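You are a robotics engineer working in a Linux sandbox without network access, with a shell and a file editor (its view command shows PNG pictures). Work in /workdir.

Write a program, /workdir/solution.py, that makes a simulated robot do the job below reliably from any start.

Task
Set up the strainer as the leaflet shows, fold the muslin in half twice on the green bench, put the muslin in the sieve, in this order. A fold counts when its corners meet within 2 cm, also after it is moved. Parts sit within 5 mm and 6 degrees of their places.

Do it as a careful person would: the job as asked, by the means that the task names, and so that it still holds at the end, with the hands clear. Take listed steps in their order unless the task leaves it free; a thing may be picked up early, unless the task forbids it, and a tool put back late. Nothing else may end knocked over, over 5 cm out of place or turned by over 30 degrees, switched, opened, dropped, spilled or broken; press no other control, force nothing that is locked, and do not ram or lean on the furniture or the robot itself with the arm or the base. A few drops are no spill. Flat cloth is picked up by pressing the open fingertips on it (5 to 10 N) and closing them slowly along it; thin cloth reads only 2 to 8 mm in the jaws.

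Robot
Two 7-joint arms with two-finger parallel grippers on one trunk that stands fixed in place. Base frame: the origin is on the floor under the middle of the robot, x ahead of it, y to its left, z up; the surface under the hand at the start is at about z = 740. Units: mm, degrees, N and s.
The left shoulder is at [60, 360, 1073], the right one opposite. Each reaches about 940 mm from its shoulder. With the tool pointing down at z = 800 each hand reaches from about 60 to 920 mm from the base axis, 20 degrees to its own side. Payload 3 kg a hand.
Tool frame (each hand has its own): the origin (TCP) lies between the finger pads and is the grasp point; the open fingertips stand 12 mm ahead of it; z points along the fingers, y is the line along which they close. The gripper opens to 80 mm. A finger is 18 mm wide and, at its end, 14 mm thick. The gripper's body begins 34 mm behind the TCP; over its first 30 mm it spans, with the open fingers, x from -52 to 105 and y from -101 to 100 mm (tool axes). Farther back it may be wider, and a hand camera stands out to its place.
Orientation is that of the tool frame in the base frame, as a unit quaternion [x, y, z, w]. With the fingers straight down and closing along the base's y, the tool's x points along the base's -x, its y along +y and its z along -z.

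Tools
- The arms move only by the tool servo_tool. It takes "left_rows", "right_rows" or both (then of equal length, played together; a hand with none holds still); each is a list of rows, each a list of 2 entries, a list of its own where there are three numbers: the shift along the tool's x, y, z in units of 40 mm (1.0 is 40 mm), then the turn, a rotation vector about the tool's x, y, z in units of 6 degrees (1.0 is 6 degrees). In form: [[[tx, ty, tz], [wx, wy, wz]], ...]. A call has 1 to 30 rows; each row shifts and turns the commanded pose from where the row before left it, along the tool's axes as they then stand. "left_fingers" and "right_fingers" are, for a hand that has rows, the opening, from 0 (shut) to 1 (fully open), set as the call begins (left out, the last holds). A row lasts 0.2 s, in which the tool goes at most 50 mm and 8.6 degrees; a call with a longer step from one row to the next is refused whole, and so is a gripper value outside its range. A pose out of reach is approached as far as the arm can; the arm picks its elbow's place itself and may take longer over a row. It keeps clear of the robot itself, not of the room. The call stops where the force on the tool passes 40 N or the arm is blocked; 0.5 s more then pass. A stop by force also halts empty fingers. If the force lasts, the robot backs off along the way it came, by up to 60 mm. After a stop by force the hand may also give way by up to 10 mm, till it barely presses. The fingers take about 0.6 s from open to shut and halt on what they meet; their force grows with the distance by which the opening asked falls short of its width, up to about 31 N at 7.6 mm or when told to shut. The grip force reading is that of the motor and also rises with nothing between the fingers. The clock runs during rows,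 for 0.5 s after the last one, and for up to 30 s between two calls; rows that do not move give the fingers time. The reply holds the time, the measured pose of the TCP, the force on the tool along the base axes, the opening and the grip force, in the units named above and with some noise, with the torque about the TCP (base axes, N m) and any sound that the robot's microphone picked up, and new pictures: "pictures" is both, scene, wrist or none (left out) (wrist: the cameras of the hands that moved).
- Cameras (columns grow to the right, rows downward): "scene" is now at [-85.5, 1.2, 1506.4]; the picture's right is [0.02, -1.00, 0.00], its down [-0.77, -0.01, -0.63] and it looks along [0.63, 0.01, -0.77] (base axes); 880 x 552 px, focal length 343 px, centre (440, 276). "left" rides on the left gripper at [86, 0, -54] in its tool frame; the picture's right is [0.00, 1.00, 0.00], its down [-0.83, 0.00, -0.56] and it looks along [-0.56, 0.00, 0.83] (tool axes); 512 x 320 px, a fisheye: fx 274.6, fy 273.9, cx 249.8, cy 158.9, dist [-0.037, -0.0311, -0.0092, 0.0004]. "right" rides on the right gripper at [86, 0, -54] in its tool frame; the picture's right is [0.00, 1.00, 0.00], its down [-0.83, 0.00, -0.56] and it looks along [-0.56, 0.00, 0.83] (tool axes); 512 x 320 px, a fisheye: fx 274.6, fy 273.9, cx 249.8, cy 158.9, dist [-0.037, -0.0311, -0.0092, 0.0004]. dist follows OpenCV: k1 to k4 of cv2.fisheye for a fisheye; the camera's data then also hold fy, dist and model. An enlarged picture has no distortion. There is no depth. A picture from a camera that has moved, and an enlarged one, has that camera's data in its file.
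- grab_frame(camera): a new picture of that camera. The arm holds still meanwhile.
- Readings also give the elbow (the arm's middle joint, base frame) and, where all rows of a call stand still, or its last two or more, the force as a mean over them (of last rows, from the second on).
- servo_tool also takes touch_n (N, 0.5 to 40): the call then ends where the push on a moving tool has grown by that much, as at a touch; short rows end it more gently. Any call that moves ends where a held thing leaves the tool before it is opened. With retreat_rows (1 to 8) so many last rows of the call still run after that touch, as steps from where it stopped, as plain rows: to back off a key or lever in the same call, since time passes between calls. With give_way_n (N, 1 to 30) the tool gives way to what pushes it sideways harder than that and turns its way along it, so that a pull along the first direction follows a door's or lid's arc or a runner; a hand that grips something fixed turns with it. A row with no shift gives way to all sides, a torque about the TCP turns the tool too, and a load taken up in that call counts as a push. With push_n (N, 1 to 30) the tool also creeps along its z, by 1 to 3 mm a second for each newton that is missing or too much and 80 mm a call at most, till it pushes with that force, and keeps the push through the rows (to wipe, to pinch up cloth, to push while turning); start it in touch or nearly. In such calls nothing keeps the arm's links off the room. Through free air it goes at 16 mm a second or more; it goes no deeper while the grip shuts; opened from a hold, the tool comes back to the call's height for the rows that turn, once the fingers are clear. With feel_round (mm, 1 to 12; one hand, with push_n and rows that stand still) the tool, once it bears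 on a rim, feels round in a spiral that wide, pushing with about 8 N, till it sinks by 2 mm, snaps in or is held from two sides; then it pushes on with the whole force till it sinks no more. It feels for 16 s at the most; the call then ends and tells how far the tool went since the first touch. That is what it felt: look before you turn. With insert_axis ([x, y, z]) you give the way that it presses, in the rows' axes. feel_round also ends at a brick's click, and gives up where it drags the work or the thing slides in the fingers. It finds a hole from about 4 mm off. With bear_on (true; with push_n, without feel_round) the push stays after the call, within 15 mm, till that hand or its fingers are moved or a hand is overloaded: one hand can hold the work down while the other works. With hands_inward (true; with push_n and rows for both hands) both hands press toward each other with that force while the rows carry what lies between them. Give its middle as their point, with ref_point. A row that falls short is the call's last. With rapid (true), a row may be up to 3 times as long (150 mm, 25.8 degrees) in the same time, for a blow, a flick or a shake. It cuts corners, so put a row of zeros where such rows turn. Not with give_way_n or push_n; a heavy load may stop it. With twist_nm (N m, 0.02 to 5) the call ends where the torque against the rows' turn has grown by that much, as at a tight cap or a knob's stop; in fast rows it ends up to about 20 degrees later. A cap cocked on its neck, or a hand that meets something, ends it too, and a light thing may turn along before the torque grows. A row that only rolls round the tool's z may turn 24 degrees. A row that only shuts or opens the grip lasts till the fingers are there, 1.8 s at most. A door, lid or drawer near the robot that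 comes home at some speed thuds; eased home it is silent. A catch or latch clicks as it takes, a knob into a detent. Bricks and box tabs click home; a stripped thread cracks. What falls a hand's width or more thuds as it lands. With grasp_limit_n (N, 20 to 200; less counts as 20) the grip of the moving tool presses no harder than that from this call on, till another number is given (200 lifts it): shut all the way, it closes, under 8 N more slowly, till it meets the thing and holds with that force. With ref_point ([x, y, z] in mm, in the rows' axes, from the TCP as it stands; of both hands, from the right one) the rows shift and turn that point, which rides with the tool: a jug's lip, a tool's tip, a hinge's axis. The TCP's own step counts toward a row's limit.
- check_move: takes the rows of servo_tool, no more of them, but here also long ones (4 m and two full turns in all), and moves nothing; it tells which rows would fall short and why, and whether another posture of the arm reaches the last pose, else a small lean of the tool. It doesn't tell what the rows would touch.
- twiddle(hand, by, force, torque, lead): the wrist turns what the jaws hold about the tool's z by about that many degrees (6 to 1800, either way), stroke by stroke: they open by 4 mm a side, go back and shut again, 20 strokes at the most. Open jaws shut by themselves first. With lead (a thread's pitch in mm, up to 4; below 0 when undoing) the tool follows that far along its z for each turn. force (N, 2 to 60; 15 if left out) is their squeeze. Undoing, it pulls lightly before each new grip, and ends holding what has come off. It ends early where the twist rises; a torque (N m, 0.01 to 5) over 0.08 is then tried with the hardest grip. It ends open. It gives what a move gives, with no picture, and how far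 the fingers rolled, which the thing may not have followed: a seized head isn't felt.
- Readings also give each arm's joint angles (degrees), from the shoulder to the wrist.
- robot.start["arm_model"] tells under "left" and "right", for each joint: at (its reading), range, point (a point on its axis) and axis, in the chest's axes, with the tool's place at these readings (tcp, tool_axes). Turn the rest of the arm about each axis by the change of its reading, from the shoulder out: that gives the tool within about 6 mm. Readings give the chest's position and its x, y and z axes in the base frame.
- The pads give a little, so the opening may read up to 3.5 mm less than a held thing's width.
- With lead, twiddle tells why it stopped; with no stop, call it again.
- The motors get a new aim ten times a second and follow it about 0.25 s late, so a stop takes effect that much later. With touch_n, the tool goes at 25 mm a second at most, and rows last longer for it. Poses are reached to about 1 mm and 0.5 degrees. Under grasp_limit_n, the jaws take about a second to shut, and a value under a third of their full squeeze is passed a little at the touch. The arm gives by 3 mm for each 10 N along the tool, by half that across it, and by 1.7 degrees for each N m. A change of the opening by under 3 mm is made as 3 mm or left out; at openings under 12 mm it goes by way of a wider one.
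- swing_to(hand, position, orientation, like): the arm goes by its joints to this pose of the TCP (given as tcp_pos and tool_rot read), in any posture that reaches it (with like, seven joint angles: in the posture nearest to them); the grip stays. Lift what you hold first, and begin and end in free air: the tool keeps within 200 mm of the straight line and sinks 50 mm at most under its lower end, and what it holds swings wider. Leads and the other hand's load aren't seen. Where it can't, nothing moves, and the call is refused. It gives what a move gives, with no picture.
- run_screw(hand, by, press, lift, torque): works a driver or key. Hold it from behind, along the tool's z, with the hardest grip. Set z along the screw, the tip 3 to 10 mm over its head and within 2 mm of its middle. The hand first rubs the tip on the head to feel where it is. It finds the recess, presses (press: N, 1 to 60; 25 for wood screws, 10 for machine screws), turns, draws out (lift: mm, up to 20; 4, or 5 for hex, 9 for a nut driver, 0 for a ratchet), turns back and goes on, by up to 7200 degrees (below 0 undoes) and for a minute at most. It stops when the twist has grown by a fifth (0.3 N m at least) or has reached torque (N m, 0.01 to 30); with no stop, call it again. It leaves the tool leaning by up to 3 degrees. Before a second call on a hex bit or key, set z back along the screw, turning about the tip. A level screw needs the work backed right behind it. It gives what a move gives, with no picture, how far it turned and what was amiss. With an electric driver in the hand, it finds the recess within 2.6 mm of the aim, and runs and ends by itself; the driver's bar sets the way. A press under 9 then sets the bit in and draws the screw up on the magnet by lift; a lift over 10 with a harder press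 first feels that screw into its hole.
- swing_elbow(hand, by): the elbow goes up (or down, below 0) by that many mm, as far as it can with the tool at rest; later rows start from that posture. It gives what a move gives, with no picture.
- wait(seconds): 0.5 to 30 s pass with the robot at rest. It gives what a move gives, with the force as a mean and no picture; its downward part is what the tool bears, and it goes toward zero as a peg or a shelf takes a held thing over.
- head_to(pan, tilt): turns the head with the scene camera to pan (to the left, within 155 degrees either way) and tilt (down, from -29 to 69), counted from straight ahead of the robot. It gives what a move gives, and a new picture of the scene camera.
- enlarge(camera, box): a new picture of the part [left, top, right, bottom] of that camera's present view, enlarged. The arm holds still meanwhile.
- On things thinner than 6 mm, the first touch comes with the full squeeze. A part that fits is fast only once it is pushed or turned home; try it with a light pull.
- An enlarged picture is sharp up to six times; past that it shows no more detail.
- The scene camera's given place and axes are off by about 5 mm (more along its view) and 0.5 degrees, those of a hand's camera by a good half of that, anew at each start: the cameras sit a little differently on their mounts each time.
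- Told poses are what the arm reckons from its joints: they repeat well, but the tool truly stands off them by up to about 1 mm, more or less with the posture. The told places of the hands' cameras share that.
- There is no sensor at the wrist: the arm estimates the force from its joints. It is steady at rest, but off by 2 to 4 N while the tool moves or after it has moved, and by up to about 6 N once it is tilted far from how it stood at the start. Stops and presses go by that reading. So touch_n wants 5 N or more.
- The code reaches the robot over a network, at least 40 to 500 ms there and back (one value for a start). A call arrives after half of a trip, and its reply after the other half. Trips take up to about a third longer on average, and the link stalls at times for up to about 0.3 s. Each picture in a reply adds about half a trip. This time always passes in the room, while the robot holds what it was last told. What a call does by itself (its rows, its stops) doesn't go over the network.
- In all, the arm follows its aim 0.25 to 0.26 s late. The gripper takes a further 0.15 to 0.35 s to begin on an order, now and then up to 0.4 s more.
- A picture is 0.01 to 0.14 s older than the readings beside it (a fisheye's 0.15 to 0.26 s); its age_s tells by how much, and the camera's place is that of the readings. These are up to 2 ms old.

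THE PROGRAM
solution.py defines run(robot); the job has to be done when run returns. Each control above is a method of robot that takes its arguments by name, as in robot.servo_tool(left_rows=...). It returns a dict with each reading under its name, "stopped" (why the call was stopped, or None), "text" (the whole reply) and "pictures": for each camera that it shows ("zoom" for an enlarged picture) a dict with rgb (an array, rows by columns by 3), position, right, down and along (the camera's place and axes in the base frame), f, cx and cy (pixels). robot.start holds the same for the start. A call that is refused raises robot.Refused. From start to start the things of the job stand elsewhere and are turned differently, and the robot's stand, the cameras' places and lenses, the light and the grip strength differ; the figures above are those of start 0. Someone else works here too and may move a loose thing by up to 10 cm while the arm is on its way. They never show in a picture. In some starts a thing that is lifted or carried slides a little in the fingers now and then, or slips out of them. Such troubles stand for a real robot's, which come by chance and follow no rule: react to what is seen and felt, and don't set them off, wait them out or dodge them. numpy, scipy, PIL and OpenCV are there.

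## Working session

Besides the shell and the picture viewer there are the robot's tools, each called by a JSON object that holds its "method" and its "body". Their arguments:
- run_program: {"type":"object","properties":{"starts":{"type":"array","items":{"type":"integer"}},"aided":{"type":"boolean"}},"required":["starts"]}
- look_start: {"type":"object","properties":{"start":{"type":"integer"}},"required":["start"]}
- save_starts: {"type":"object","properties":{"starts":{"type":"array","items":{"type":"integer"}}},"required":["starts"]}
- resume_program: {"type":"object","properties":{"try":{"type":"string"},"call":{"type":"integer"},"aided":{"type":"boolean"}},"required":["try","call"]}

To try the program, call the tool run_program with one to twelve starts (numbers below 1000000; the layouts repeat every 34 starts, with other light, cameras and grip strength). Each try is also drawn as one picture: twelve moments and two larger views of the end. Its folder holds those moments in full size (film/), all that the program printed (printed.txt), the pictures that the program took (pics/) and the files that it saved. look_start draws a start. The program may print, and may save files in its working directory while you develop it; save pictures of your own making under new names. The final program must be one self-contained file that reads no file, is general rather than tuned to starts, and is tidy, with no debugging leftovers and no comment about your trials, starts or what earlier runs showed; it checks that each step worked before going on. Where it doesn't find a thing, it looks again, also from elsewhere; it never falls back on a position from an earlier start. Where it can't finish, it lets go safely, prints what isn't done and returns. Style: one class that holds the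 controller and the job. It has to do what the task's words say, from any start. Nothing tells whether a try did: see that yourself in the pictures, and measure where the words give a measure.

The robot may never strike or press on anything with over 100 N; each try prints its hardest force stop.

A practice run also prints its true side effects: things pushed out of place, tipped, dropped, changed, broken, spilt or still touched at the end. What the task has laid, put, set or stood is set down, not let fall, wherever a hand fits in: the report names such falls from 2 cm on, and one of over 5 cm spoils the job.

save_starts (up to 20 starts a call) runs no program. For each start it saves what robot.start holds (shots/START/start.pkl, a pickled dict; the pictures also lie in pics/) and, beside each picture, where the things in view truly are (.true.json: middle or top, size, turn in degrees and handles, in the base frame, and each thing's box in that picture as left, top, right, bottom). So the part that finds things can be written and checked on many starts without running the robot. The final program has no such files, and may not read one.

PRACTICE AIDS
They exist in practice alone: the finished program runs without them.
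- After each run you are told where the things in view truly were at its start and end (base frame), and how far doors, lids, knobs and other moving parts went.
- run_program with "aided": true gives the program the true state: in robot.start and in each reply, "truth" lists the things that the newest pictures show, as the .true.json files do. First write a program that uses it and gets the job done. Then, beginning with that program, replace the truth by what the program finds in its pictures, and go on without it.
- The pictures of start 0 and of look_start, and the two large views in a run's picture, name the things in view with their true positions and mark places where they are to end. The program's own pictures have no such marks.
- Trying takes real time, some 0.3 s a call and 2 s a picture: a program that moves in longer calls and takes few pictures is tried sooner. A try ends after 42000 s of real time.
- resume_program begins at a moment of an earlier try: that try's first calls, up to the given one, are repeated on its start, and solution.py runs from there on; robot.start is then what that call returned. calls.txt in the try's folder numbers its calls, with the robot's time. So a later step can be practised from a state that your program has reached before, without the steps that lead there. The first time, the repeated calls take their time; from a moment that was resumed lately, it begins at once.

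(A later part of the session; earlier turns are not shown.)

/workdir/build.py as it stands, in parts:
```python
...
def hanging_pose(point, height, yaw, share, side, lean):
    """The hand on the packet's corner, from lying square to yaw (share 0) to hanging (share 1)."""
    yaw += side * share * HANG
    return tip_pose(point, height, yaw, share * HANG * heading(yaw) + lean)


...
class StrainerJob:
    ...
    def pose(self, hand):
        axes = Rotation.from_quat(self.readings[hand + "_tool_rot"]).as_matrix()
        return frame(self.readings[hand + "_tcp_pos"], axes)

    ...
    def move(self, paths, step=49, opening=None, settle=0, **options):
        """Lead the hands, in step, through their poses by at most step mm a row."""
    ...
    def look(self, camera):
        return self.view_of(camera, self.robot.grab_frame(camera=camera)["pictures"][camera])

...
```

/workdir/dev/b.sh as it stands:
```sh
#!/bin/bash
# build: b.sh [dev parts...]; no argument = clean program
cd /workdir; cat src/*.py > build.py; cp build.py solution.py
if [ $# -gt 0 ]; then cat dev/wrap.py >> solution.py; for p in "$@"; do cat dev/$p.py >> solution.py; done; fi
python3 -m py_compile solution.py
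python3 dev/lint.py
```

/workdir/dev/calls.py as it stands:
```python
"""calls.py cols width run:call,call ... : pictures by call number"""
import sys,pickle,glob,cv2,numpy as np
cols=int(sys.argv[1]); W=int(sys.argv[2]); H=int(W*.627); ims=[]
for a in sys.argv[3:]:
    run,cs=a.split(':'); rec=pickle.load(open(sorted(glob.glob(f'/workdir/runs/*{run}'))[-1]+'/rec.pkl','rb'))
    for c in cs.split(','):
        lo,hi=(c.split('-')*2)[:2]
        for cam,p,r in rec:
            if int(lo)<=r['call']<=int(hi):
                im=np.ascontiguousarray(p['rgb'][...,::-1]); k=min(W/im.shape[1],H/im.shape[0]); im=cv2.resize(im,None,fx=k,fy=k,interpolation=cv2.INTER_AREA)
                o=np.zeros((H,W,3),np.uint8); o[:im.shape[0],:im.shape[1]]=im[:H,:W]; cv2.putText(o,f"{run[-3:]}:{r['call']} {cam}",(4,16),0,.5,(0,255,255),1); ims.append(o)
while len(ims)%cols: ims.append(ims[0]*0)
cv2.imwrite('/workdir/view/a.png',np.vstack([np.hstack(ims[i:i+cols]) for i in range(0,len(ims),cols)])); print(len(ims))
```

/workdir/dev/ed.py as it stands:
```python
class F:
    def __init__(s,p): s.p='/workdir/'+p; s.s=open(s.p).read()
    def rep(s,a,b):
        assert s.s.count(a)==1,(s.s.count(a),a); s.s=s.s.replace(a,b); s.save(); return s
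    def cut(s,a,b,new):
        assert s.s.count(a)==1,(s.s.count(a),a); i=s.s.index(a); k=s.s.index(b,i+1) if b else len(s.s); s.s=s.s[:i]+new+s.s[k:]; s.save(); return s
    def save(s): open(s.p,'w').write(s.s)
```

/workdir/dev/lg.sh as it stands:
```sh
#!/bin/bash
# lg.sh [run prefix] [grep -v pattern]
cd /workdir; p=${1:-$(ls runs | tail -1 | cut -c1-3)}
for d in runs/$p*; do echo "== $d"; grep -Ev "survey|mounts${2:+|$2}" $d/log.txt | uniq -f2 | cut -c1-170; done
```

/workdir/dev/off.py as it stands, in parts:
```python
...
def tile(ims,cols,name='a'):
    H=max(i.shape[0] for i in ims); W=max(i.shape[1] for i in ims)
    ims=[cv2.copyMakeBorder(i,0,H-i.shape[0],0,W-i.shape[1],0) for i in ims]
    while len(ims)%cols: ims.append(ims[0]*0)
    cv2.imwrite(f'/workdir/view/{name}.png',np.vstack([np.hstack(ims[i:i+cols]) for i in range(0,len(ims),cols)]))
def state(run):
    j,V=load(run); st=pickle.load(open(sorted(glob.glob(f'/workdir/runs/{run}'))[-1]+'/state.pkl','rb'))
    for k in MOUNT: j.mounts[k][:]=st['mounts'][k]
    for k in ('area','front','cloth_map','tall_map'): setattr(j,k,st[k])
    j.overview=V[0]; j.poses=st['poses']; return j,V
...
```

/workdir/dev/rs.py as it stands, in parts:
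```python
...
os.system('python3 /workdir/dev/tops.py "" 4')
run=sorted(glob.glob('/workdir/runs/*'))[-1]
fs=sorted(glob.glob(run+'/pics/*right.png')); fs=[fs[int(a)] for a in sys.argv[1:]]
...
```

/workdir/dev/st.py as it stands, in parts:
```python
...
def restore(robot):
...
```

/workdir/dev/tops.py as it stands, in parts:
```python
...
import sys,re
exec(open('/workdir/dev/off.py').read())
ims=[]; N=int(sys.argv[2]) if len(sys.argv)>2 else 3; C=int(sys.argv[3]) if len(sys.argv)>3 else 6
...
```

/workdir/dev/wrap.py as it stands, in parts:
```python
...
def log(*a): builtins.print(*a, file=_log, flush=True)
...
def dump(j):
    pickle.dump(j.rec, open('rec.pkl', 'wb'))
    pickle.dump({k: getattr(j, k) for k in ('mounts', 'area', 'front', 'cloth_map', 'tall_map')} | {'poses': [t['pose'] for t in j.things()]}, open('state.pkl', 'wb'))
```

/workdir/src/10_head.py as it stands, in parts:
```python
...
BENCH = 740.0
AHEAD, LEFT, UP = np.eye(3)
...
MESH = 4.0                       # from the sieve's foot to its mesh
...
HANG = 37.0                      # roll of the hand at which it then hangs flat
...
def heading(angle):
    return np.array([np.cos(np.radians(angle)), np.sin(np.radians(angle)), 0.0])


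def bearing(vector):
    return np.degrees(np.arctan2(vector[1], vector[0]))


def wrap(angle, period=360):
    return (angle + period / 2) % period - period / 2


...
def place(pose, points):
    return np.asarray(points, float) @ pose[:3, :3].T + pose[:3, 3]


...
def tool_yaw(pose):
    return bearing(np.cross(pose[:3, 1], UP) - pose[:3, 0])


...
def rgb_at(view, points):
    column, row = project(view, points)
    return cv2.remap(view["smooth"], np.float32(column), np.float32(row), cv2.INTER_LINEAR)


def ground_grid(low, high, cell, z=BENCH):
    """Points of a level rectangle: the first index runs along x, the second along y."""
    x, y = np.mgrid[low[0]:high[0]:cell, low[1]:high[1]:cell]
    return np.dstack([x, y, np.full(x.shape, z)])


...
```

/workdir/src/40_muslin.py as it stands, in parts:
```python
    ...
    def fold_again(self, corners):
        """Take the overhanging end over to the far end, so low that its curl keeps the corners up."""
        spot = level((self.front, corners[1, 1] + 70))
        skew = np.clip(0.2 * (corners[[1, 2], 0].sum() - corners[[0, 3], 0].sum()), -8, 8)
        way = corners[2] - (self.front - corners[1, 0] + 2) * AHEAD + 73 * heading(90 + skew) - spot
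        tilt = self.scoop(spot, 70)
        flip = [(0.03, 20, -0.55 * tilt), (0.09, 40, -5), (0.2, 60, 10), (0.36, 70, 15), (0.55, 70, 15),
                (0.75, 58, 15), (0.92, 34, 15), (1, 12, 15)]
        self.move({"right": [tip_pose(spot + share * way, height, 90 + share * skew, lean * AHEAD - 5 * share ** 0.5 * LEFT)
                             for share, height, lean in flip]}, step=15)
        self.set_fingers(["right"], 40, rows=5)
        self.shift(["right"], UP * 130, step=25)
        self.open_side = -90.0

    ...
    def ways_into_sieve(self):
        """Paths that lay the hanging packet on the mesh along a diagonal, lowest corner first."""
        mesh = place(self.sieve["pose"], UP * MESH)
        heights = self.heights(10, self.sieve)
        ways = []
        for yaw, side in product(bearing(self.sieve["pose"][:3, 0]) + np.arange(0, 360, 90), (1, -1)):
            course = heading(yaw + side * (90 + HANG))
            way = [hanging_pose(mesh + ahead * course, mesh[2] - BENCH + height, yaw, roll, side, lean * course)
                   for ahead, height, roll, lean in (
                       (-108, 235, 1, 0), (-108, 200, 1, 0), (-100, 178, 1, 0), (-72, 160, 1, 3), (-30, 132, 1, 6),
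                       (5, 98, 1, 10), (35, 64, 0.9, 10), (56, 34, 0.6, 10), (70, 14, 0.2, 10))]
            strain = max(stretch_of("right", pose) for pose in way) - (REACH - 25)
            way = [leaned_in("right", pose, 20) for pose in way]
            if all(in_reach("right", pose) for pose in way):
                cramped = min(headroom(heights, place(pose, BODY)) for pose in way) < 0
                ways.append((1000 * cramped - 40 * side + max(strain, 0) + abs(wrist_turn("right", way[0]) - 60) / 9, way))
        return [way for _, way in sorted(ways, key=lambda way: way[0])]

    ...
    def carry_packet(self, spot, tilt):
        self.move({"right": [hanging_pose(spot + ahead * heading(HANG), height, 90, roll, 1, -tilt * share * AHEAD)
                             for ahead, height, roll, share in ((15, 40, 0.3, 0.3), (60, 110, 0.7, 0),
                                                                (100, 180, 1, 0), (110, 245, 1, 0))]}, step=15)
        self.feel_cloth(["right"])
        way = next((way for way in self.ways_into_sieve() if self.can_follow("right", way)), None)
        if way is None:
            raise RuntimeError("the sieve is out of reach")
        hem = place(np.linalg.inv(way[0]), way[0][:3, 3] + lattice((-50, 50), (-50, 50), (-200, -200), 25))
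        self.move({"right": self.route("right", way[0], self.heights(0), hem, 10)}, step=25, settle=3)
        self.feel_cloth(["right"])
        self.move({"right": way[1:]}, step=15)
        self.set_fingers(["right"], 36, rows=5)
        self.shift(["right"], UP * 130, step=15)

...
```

View /workdir/view/a.png

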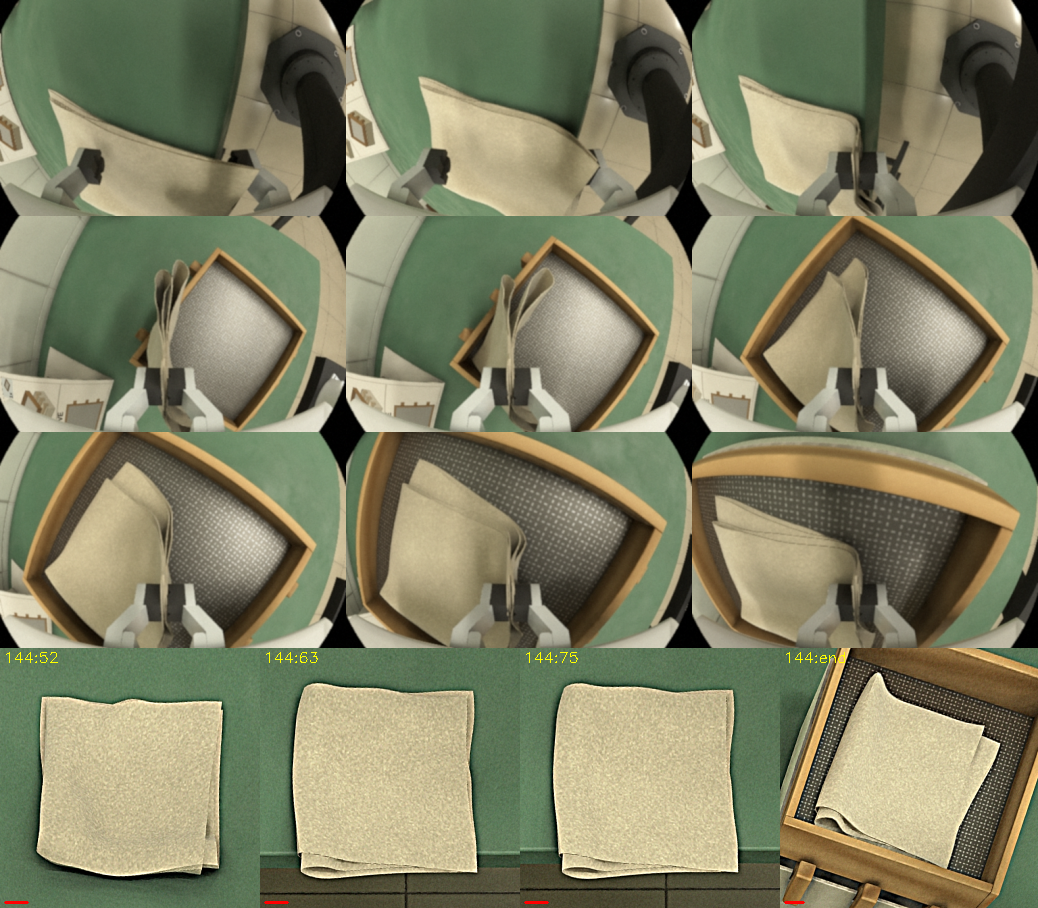

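```bash
cd /workdir && cat > dev/r8.py <<'E'
BASE=((-108,235,1,0),(-108,200,1,0),(-100,178,1,0),(-72,160,1,3),(-30,132,1,6),(5,98,1,10),(35,64,.9,10),(56,34,.6,10),(70,14,.2,10))
DRAG=((-230,235,1,0),(-225,215,1,0),(-170,170,1,5),(-110,130,1,10),(-50,95,1,15),(0,72,1,15),(35,56,.9,12),(58,34,.6,10),(72,14,.2,10))
TAUT=((-125,235,1,0),(-125,205,1,0),(-85,182,1,8),(-45,165,1,18),(-5,138,1,25),(30,104,1,28),(55,70,.9,22),(68,40,.6,14),(72,14,.2,10))
def rolls(S,k): return [(a,h,r*k,l) for a,h,r,l in S]
V=[(BASE,1,0,0),(DRAG,1,0,0),(TAUT,1,0,0),(rolls(BASE,.6),1,0,0),(BASE,1,-20,0),(BASE,1,20,0),(BASE,1,0,-25),(BASE,1,0,25)]
def run(robot):
    j=restore(robot)
    try:
        mesh=place(j.sieve['pose'],UP*MESH); y0=bearing(j.sieve['pose'][:3,0]); yaw=tool_yaw(j.pose('right'))-HANG; yaw+=wrap(y0-yaw,90)
        for S,side,dc,dy in V:
            c=heading(yaw+side*(90+HANG)); c2=heading(yaw+side*(90+HANG+dc))
            way=[hanging_pose(mesh+70*c+(a-70)*c2,mesh[2]-BENCH+h,yaw+(dy+dc)*min(r,1),r,side,l*c) for a,h,r,l in S]
            j.move({'right':way[0]},step=20,settle=5); j.move({'right':way[1:]},step=15,settle=2); j.look('right')
            j.move({'right':[hanging_pose(mesh+a*c,mesh[2]-BENCH+h,yaw,r,side,l*c) for a,h,r,l in BASE[::-1]]},step=20)
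    except Exception: log(*[l for l in traceback.format_exc().splitlines() if "^" not in l][-3:])
    finally: dump(j)
E
dev/b.sh st pk r8; sed -n 269,274p runs/067_start144/calls.txt
cat > dev/ht.py <<'E'
"""ht.py n: the last n hand pictures laid flat on the sieve's mesh"""
import sys
exec(open('/workdir/dev/off.py').read())
run=sorted(glob.glob('/workdir/runs/*'))[-1].split('/')[-1]; j,V=state(run); ims=[]
for k,v in enumerate([v for v in V if v['camera']=='right'][-int(sys.argv[1]):]):
    g=place(j.poses[1],ground_grid((-130,-130),(130,130),1,12)); im=rgb_at(v,g)[::-1,::-1,::-1]; im=np.uint8(np.clip(im+2*(im-cv2.GaussianBlur(im,(0,0),4)),0,255)).copy(); cv2.putText(im,str(k),(3,14),0,.5,(0,255,255),1); cv2.line(im,(5,254),(25,254),(0,0,255),2); ims.append(im)
tile(ims,4)
E
```

```text
269 499.9 s servo_tool
270 500.2 s grab_frame
271 505.2 s servo_tool
272 505.6 s check_move
273 512.4 s servo_tool
274 514.2 s servo_tool
```

{"method": "resume_program", "body": {"try": "067_start144", "call": 273}}

```text
start 144: the program ran to its end; ended at 629 s after 34 calls; force stops 0; side effects: muslin is still touched; picture: runs/068_start144/film.png
truly, at the start (base frame, mm): straining tub middle [562.0, -428.0, 777.0], turned 161.0 degrees; wooden bearer middle [338.0, 210.0, 759.0], turned -85.0 degrees; wooden bearer middle [321.0, -109.0, 759.0], turned -78.0 degrees; wooden bearer middle [312.0, -434.0, 759.0], turned -88.0 degrees; sieve middle [558.0, 233.0, 758.0], turned 116.0 degrees; muslin middle [573.0, -99.0, 740.0], its own corners [[391.0, 51.0, 741.0], [423.0, -270.0, 741.0], [745.0, -245.0, 741.0], [713.0, 77.0, 741.0]], 100% lying open; green bench top [620.0, -100.0, 740.0], turned -90.0 degrees; sieve top [558.0, 233.0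, 744.0], turned 116.0 degrees; leaflet middle [853.0, -67.0, 873.0], turned -92.0 degrees
truly, at the end (base frame, mm): straining tub middle [562.0, -427.0, 777.0], turned 161.0 degrees; wooden bearer middle [563.0, -427.0, 814.0], turned 161.0 degrees; wooden bearer middle [538.0, -499.0, 814.0], turned 161.0 degrees; wooden bearer middle [587.0, -357.0, 814.0], turned -18.0 degrees; sieve middle [564.0, -429.0, 841.0], turned -19.0 degrees; muslin middle [667.0, -393.0, 982.0], its own corners [[669.0, -401.0, 1093.0], [669.0, -404.0, 1090.0], [668.0, -401.0, 1088.0], [667.0, -400.0, 1078.0]], 11% lying open; green bench top [620.0, -100.0, 740.0], turned -90.0 degrees; sieve top [564.0, -429.0, 827.0], turned 161.0 degrees; leaflet middle [853.0, -67.0, 873.0], turned -92.0 degrees
```

```bash
cd /workdir && dev/lg.sh; python3 dev/ht.py 8
```

```text
== runs/068_start144
```

View /workdir/view/a.png

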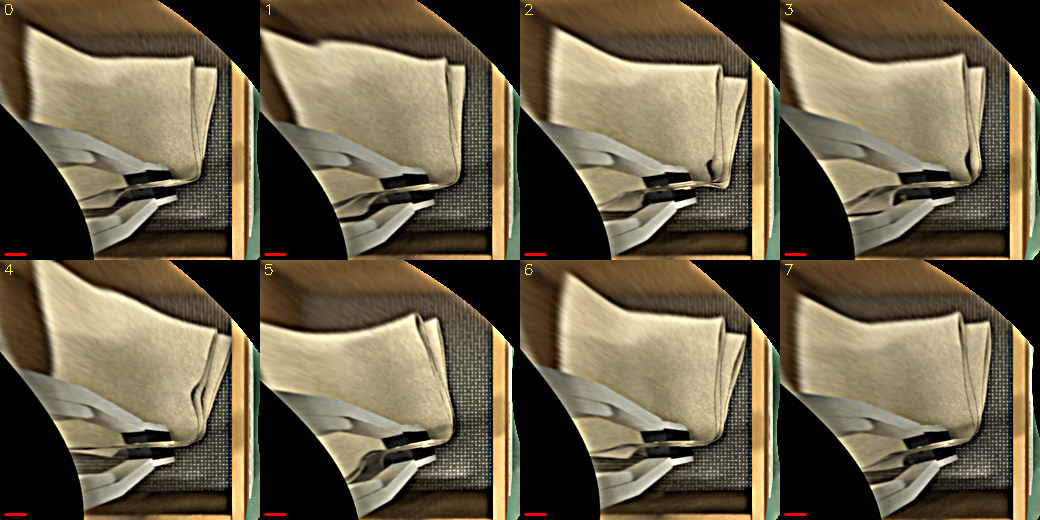

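```bash
cd /workdir && python3 - <<'E'
exec(open('/workdir/dev/ed.py').read())
F('dev/r8.py').cut("V=[","def run","V=[(rolls(DRAG,.6),1,0,0),(rolls(DRAG,.6),1,-15,0),(rolls(BASE,.6),1,-15,0),(DRAG,1,-15,0),(BASE,-1,0,0),(DRAG,-1,0,0),(rolls(BASE,.6),-1,0,0),(rolls(DRAG,.6),-1,-15,0)]\n").rep("        for S,side,dc,dy in V:","        Y=yaw\n        for S,side,dc,dy in V:\n            yaw=Y+90*(side<0)").rep("yaw+(dy+dc)*min(r,1)","yaw+side*(dy+dc)*min(r,1)")
E
dev/b.sh st pk r8
```

```text
(no output)
```

{"method": "resume_program", "body": {"try": "067_start144", "call": 273}}

```text
start 144: the program ran to its end; ended at 641 s after 38 calls; force stops 0; side effects: muslin is still touched; picture: runs/069_start144/film.png
truly, at the start (base frame, mm): straining tub middle [562.0, -428.0, 777.0], turned 161.0 degrees; wooden bearer middle [338.0, 210.0, 759.0], turned -85.0 degrees; wooden bearer middle [321.0, -109.0, 759.0], turned -78.0 degrees; wooden bearer middle [312.0, -434.0, 759.0], turned -88.0 degrees; sieve middle [558.0, 233.0, 758.0], turned 116.0 degrees; muslin middle [573.0, -99.0, 740.0], its own corners [[391.0, 51.0, 741.0], [423.0, -270.0, 741.0], [745.0, -245.0, 741.0], [713.0, 77.0, 741.0]], 100% lying open; green bench top [620.0, -100.0, 740.0], turned -90.0 degrees; sieve top [558.0, 233.0, 744.0], turned 116.0 degrees; leaflet middle [853.0, -67.0, 873.0], turned -92.0 degrees
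truly, at the end (base frame, mm): straining tub middle [562.0, -427.0, 777.0], turned 161.0 degrees; wooden bearer middle [563.0, -427.0, 814.0], turned 161.0 degrees; wooden bearer middle [587.0, -357.0, 814.0], turned -18.0 degrees; sieve middle [565.0, -429.0, 841.0], turned -19.0 degrees; muslin middle [472.0, -482.0, 980.0], its own corners [[481.0, -497.0, 1090.0], [482.0, -499.0, 1086.0], [480.0, -497.0, 1084.0], [478.0, -496.0, 1075.0]], 11% lying open; green bench top [620.0, -100.0, 740.0], turned -90.0 degrees; sieve top [565.0, -429.0, 827.0], turned 161.0 degrees
```

```bash
cd /workdir && dev/lg.sh; python3 dev/ht.py 8
```

```text
== runs/069_start144
```

View /workdir/view/a.png

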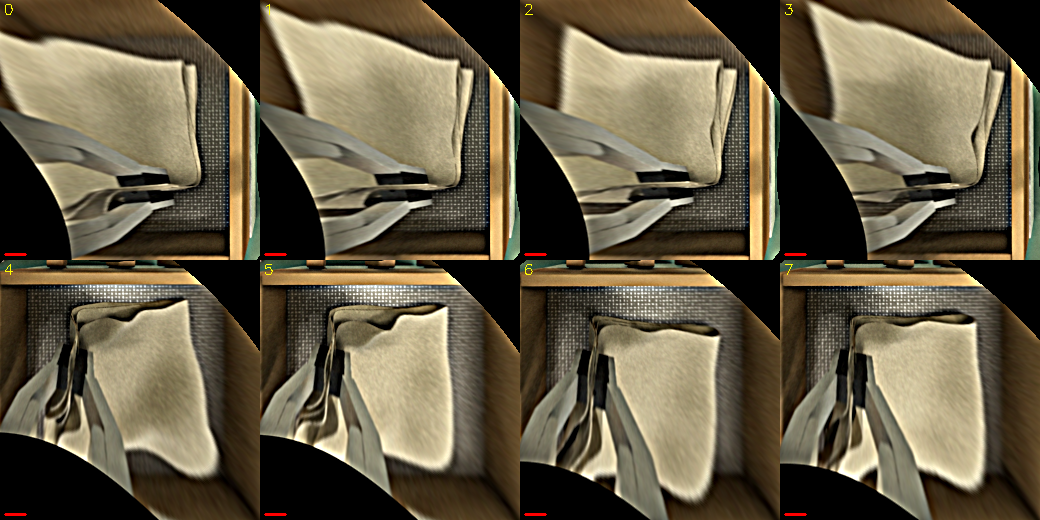

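```bash
cd /workdir && python3 - <<'E'
exec(open('/workdir/dev/ed.py').read())
f=F('src/40_muslin.py')
f.rep("self.front - corners[1, 0] + 2","self.front - corners[1, 0] + 6").rep("- 5 * share ** 0.5 * LEFT","- 9 * share ** 0.5 * LEFT")
f.cut("                       (-108, 235","            strain","""                       (-200, 235, 0.8, 0), (-195, 210, 0.8, 0), (-160, 168, 0.7, 5), (-110, 130, 0.65, 10),
                       (-50, 95, 0.6, 15), (0, 72, 0.6, 15), (35, 56, 0.55, 12), (58, 34, 0.35, 10), (74, 14, 0.1, 10))]
""").rep("((15, 40, 0.3, 0.3), (60, 110, 0.7, 0),","((15, 40, 0.3, 0.3), (60, 110, 0.6, 0),").rep("(100, 180, 1, 0), (110, 245, 1, 0)","(100, 180, 0.85, 0), (110, 245, 0.85, 0)")
E
dev/lg.sh 051_start146 | head -12; dev/lg.sh 051_start156 | head -14; python3 dev/calls.py 3 520 051_start146:57,60 051_start156:27,55-70
```

```text
== runs/051_start146
[15 30s] take r bearer 437 -5 759 g -62 0 
[31 61s]   rub 2.0 [ 0.5 -0.8  4.1] [ 0.1 -2.  -0.4]
[42 82s] take r bearer 518 -384 759 g -62 18 
[53 101s] STOP stopped in row 11 (right hand): the held thing left the tool; the commanded pose is now the measured one
[53 104s] PRINT Trying again: stopped in row 11 (right hand): the held thing left the tool; the commanded pose is now the measured one
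[58 115s] take r bearer 505 -337 759 g -62 12 
[60 121s] PRINT Trying again: the bearer is not where it was seen
[63 125s] take r bearer 505 -337 759 g -62 12 
[65 130s] PRINT Trying again: the bearer is not where it was seen
[68 134s] take r bearer 505 -337 759 g -62 12 
[70 139s] PRINT Trying again: the bearer is not where it was seen
== runs/051_start156
[15 28s] take r bearer 544 -151 759 g -62 0 
[24 42s] STOP stopped in row 15 (right hand): the held thing left the tool; the commanded pose is now the measured one
[24 46s] PRINT Trying again: stopped in row 15 (right hand): the held thing left the tool; the commanded pose is now the measured one
[28 51s] take r bearer 518 -460 759 g -62 0 
[44 79s]   rub 2.0 [-0.   0.2  5.1] [-0.3 -2.2  0.3]
[56 100s] take r bearer 540 193 759 g -62 0 
[66 122s] PRINT Trying again: the tub is not where it was seen
[72 141s] PRINT Trying again: the tub is not to be seen
[93 143s] PRINT Stopped: it did not work in the tries allowed. Not done: set up the strainer; find the bench's edge; fold the muslin and lay it in the sieve.
[94 143s] END
9
```

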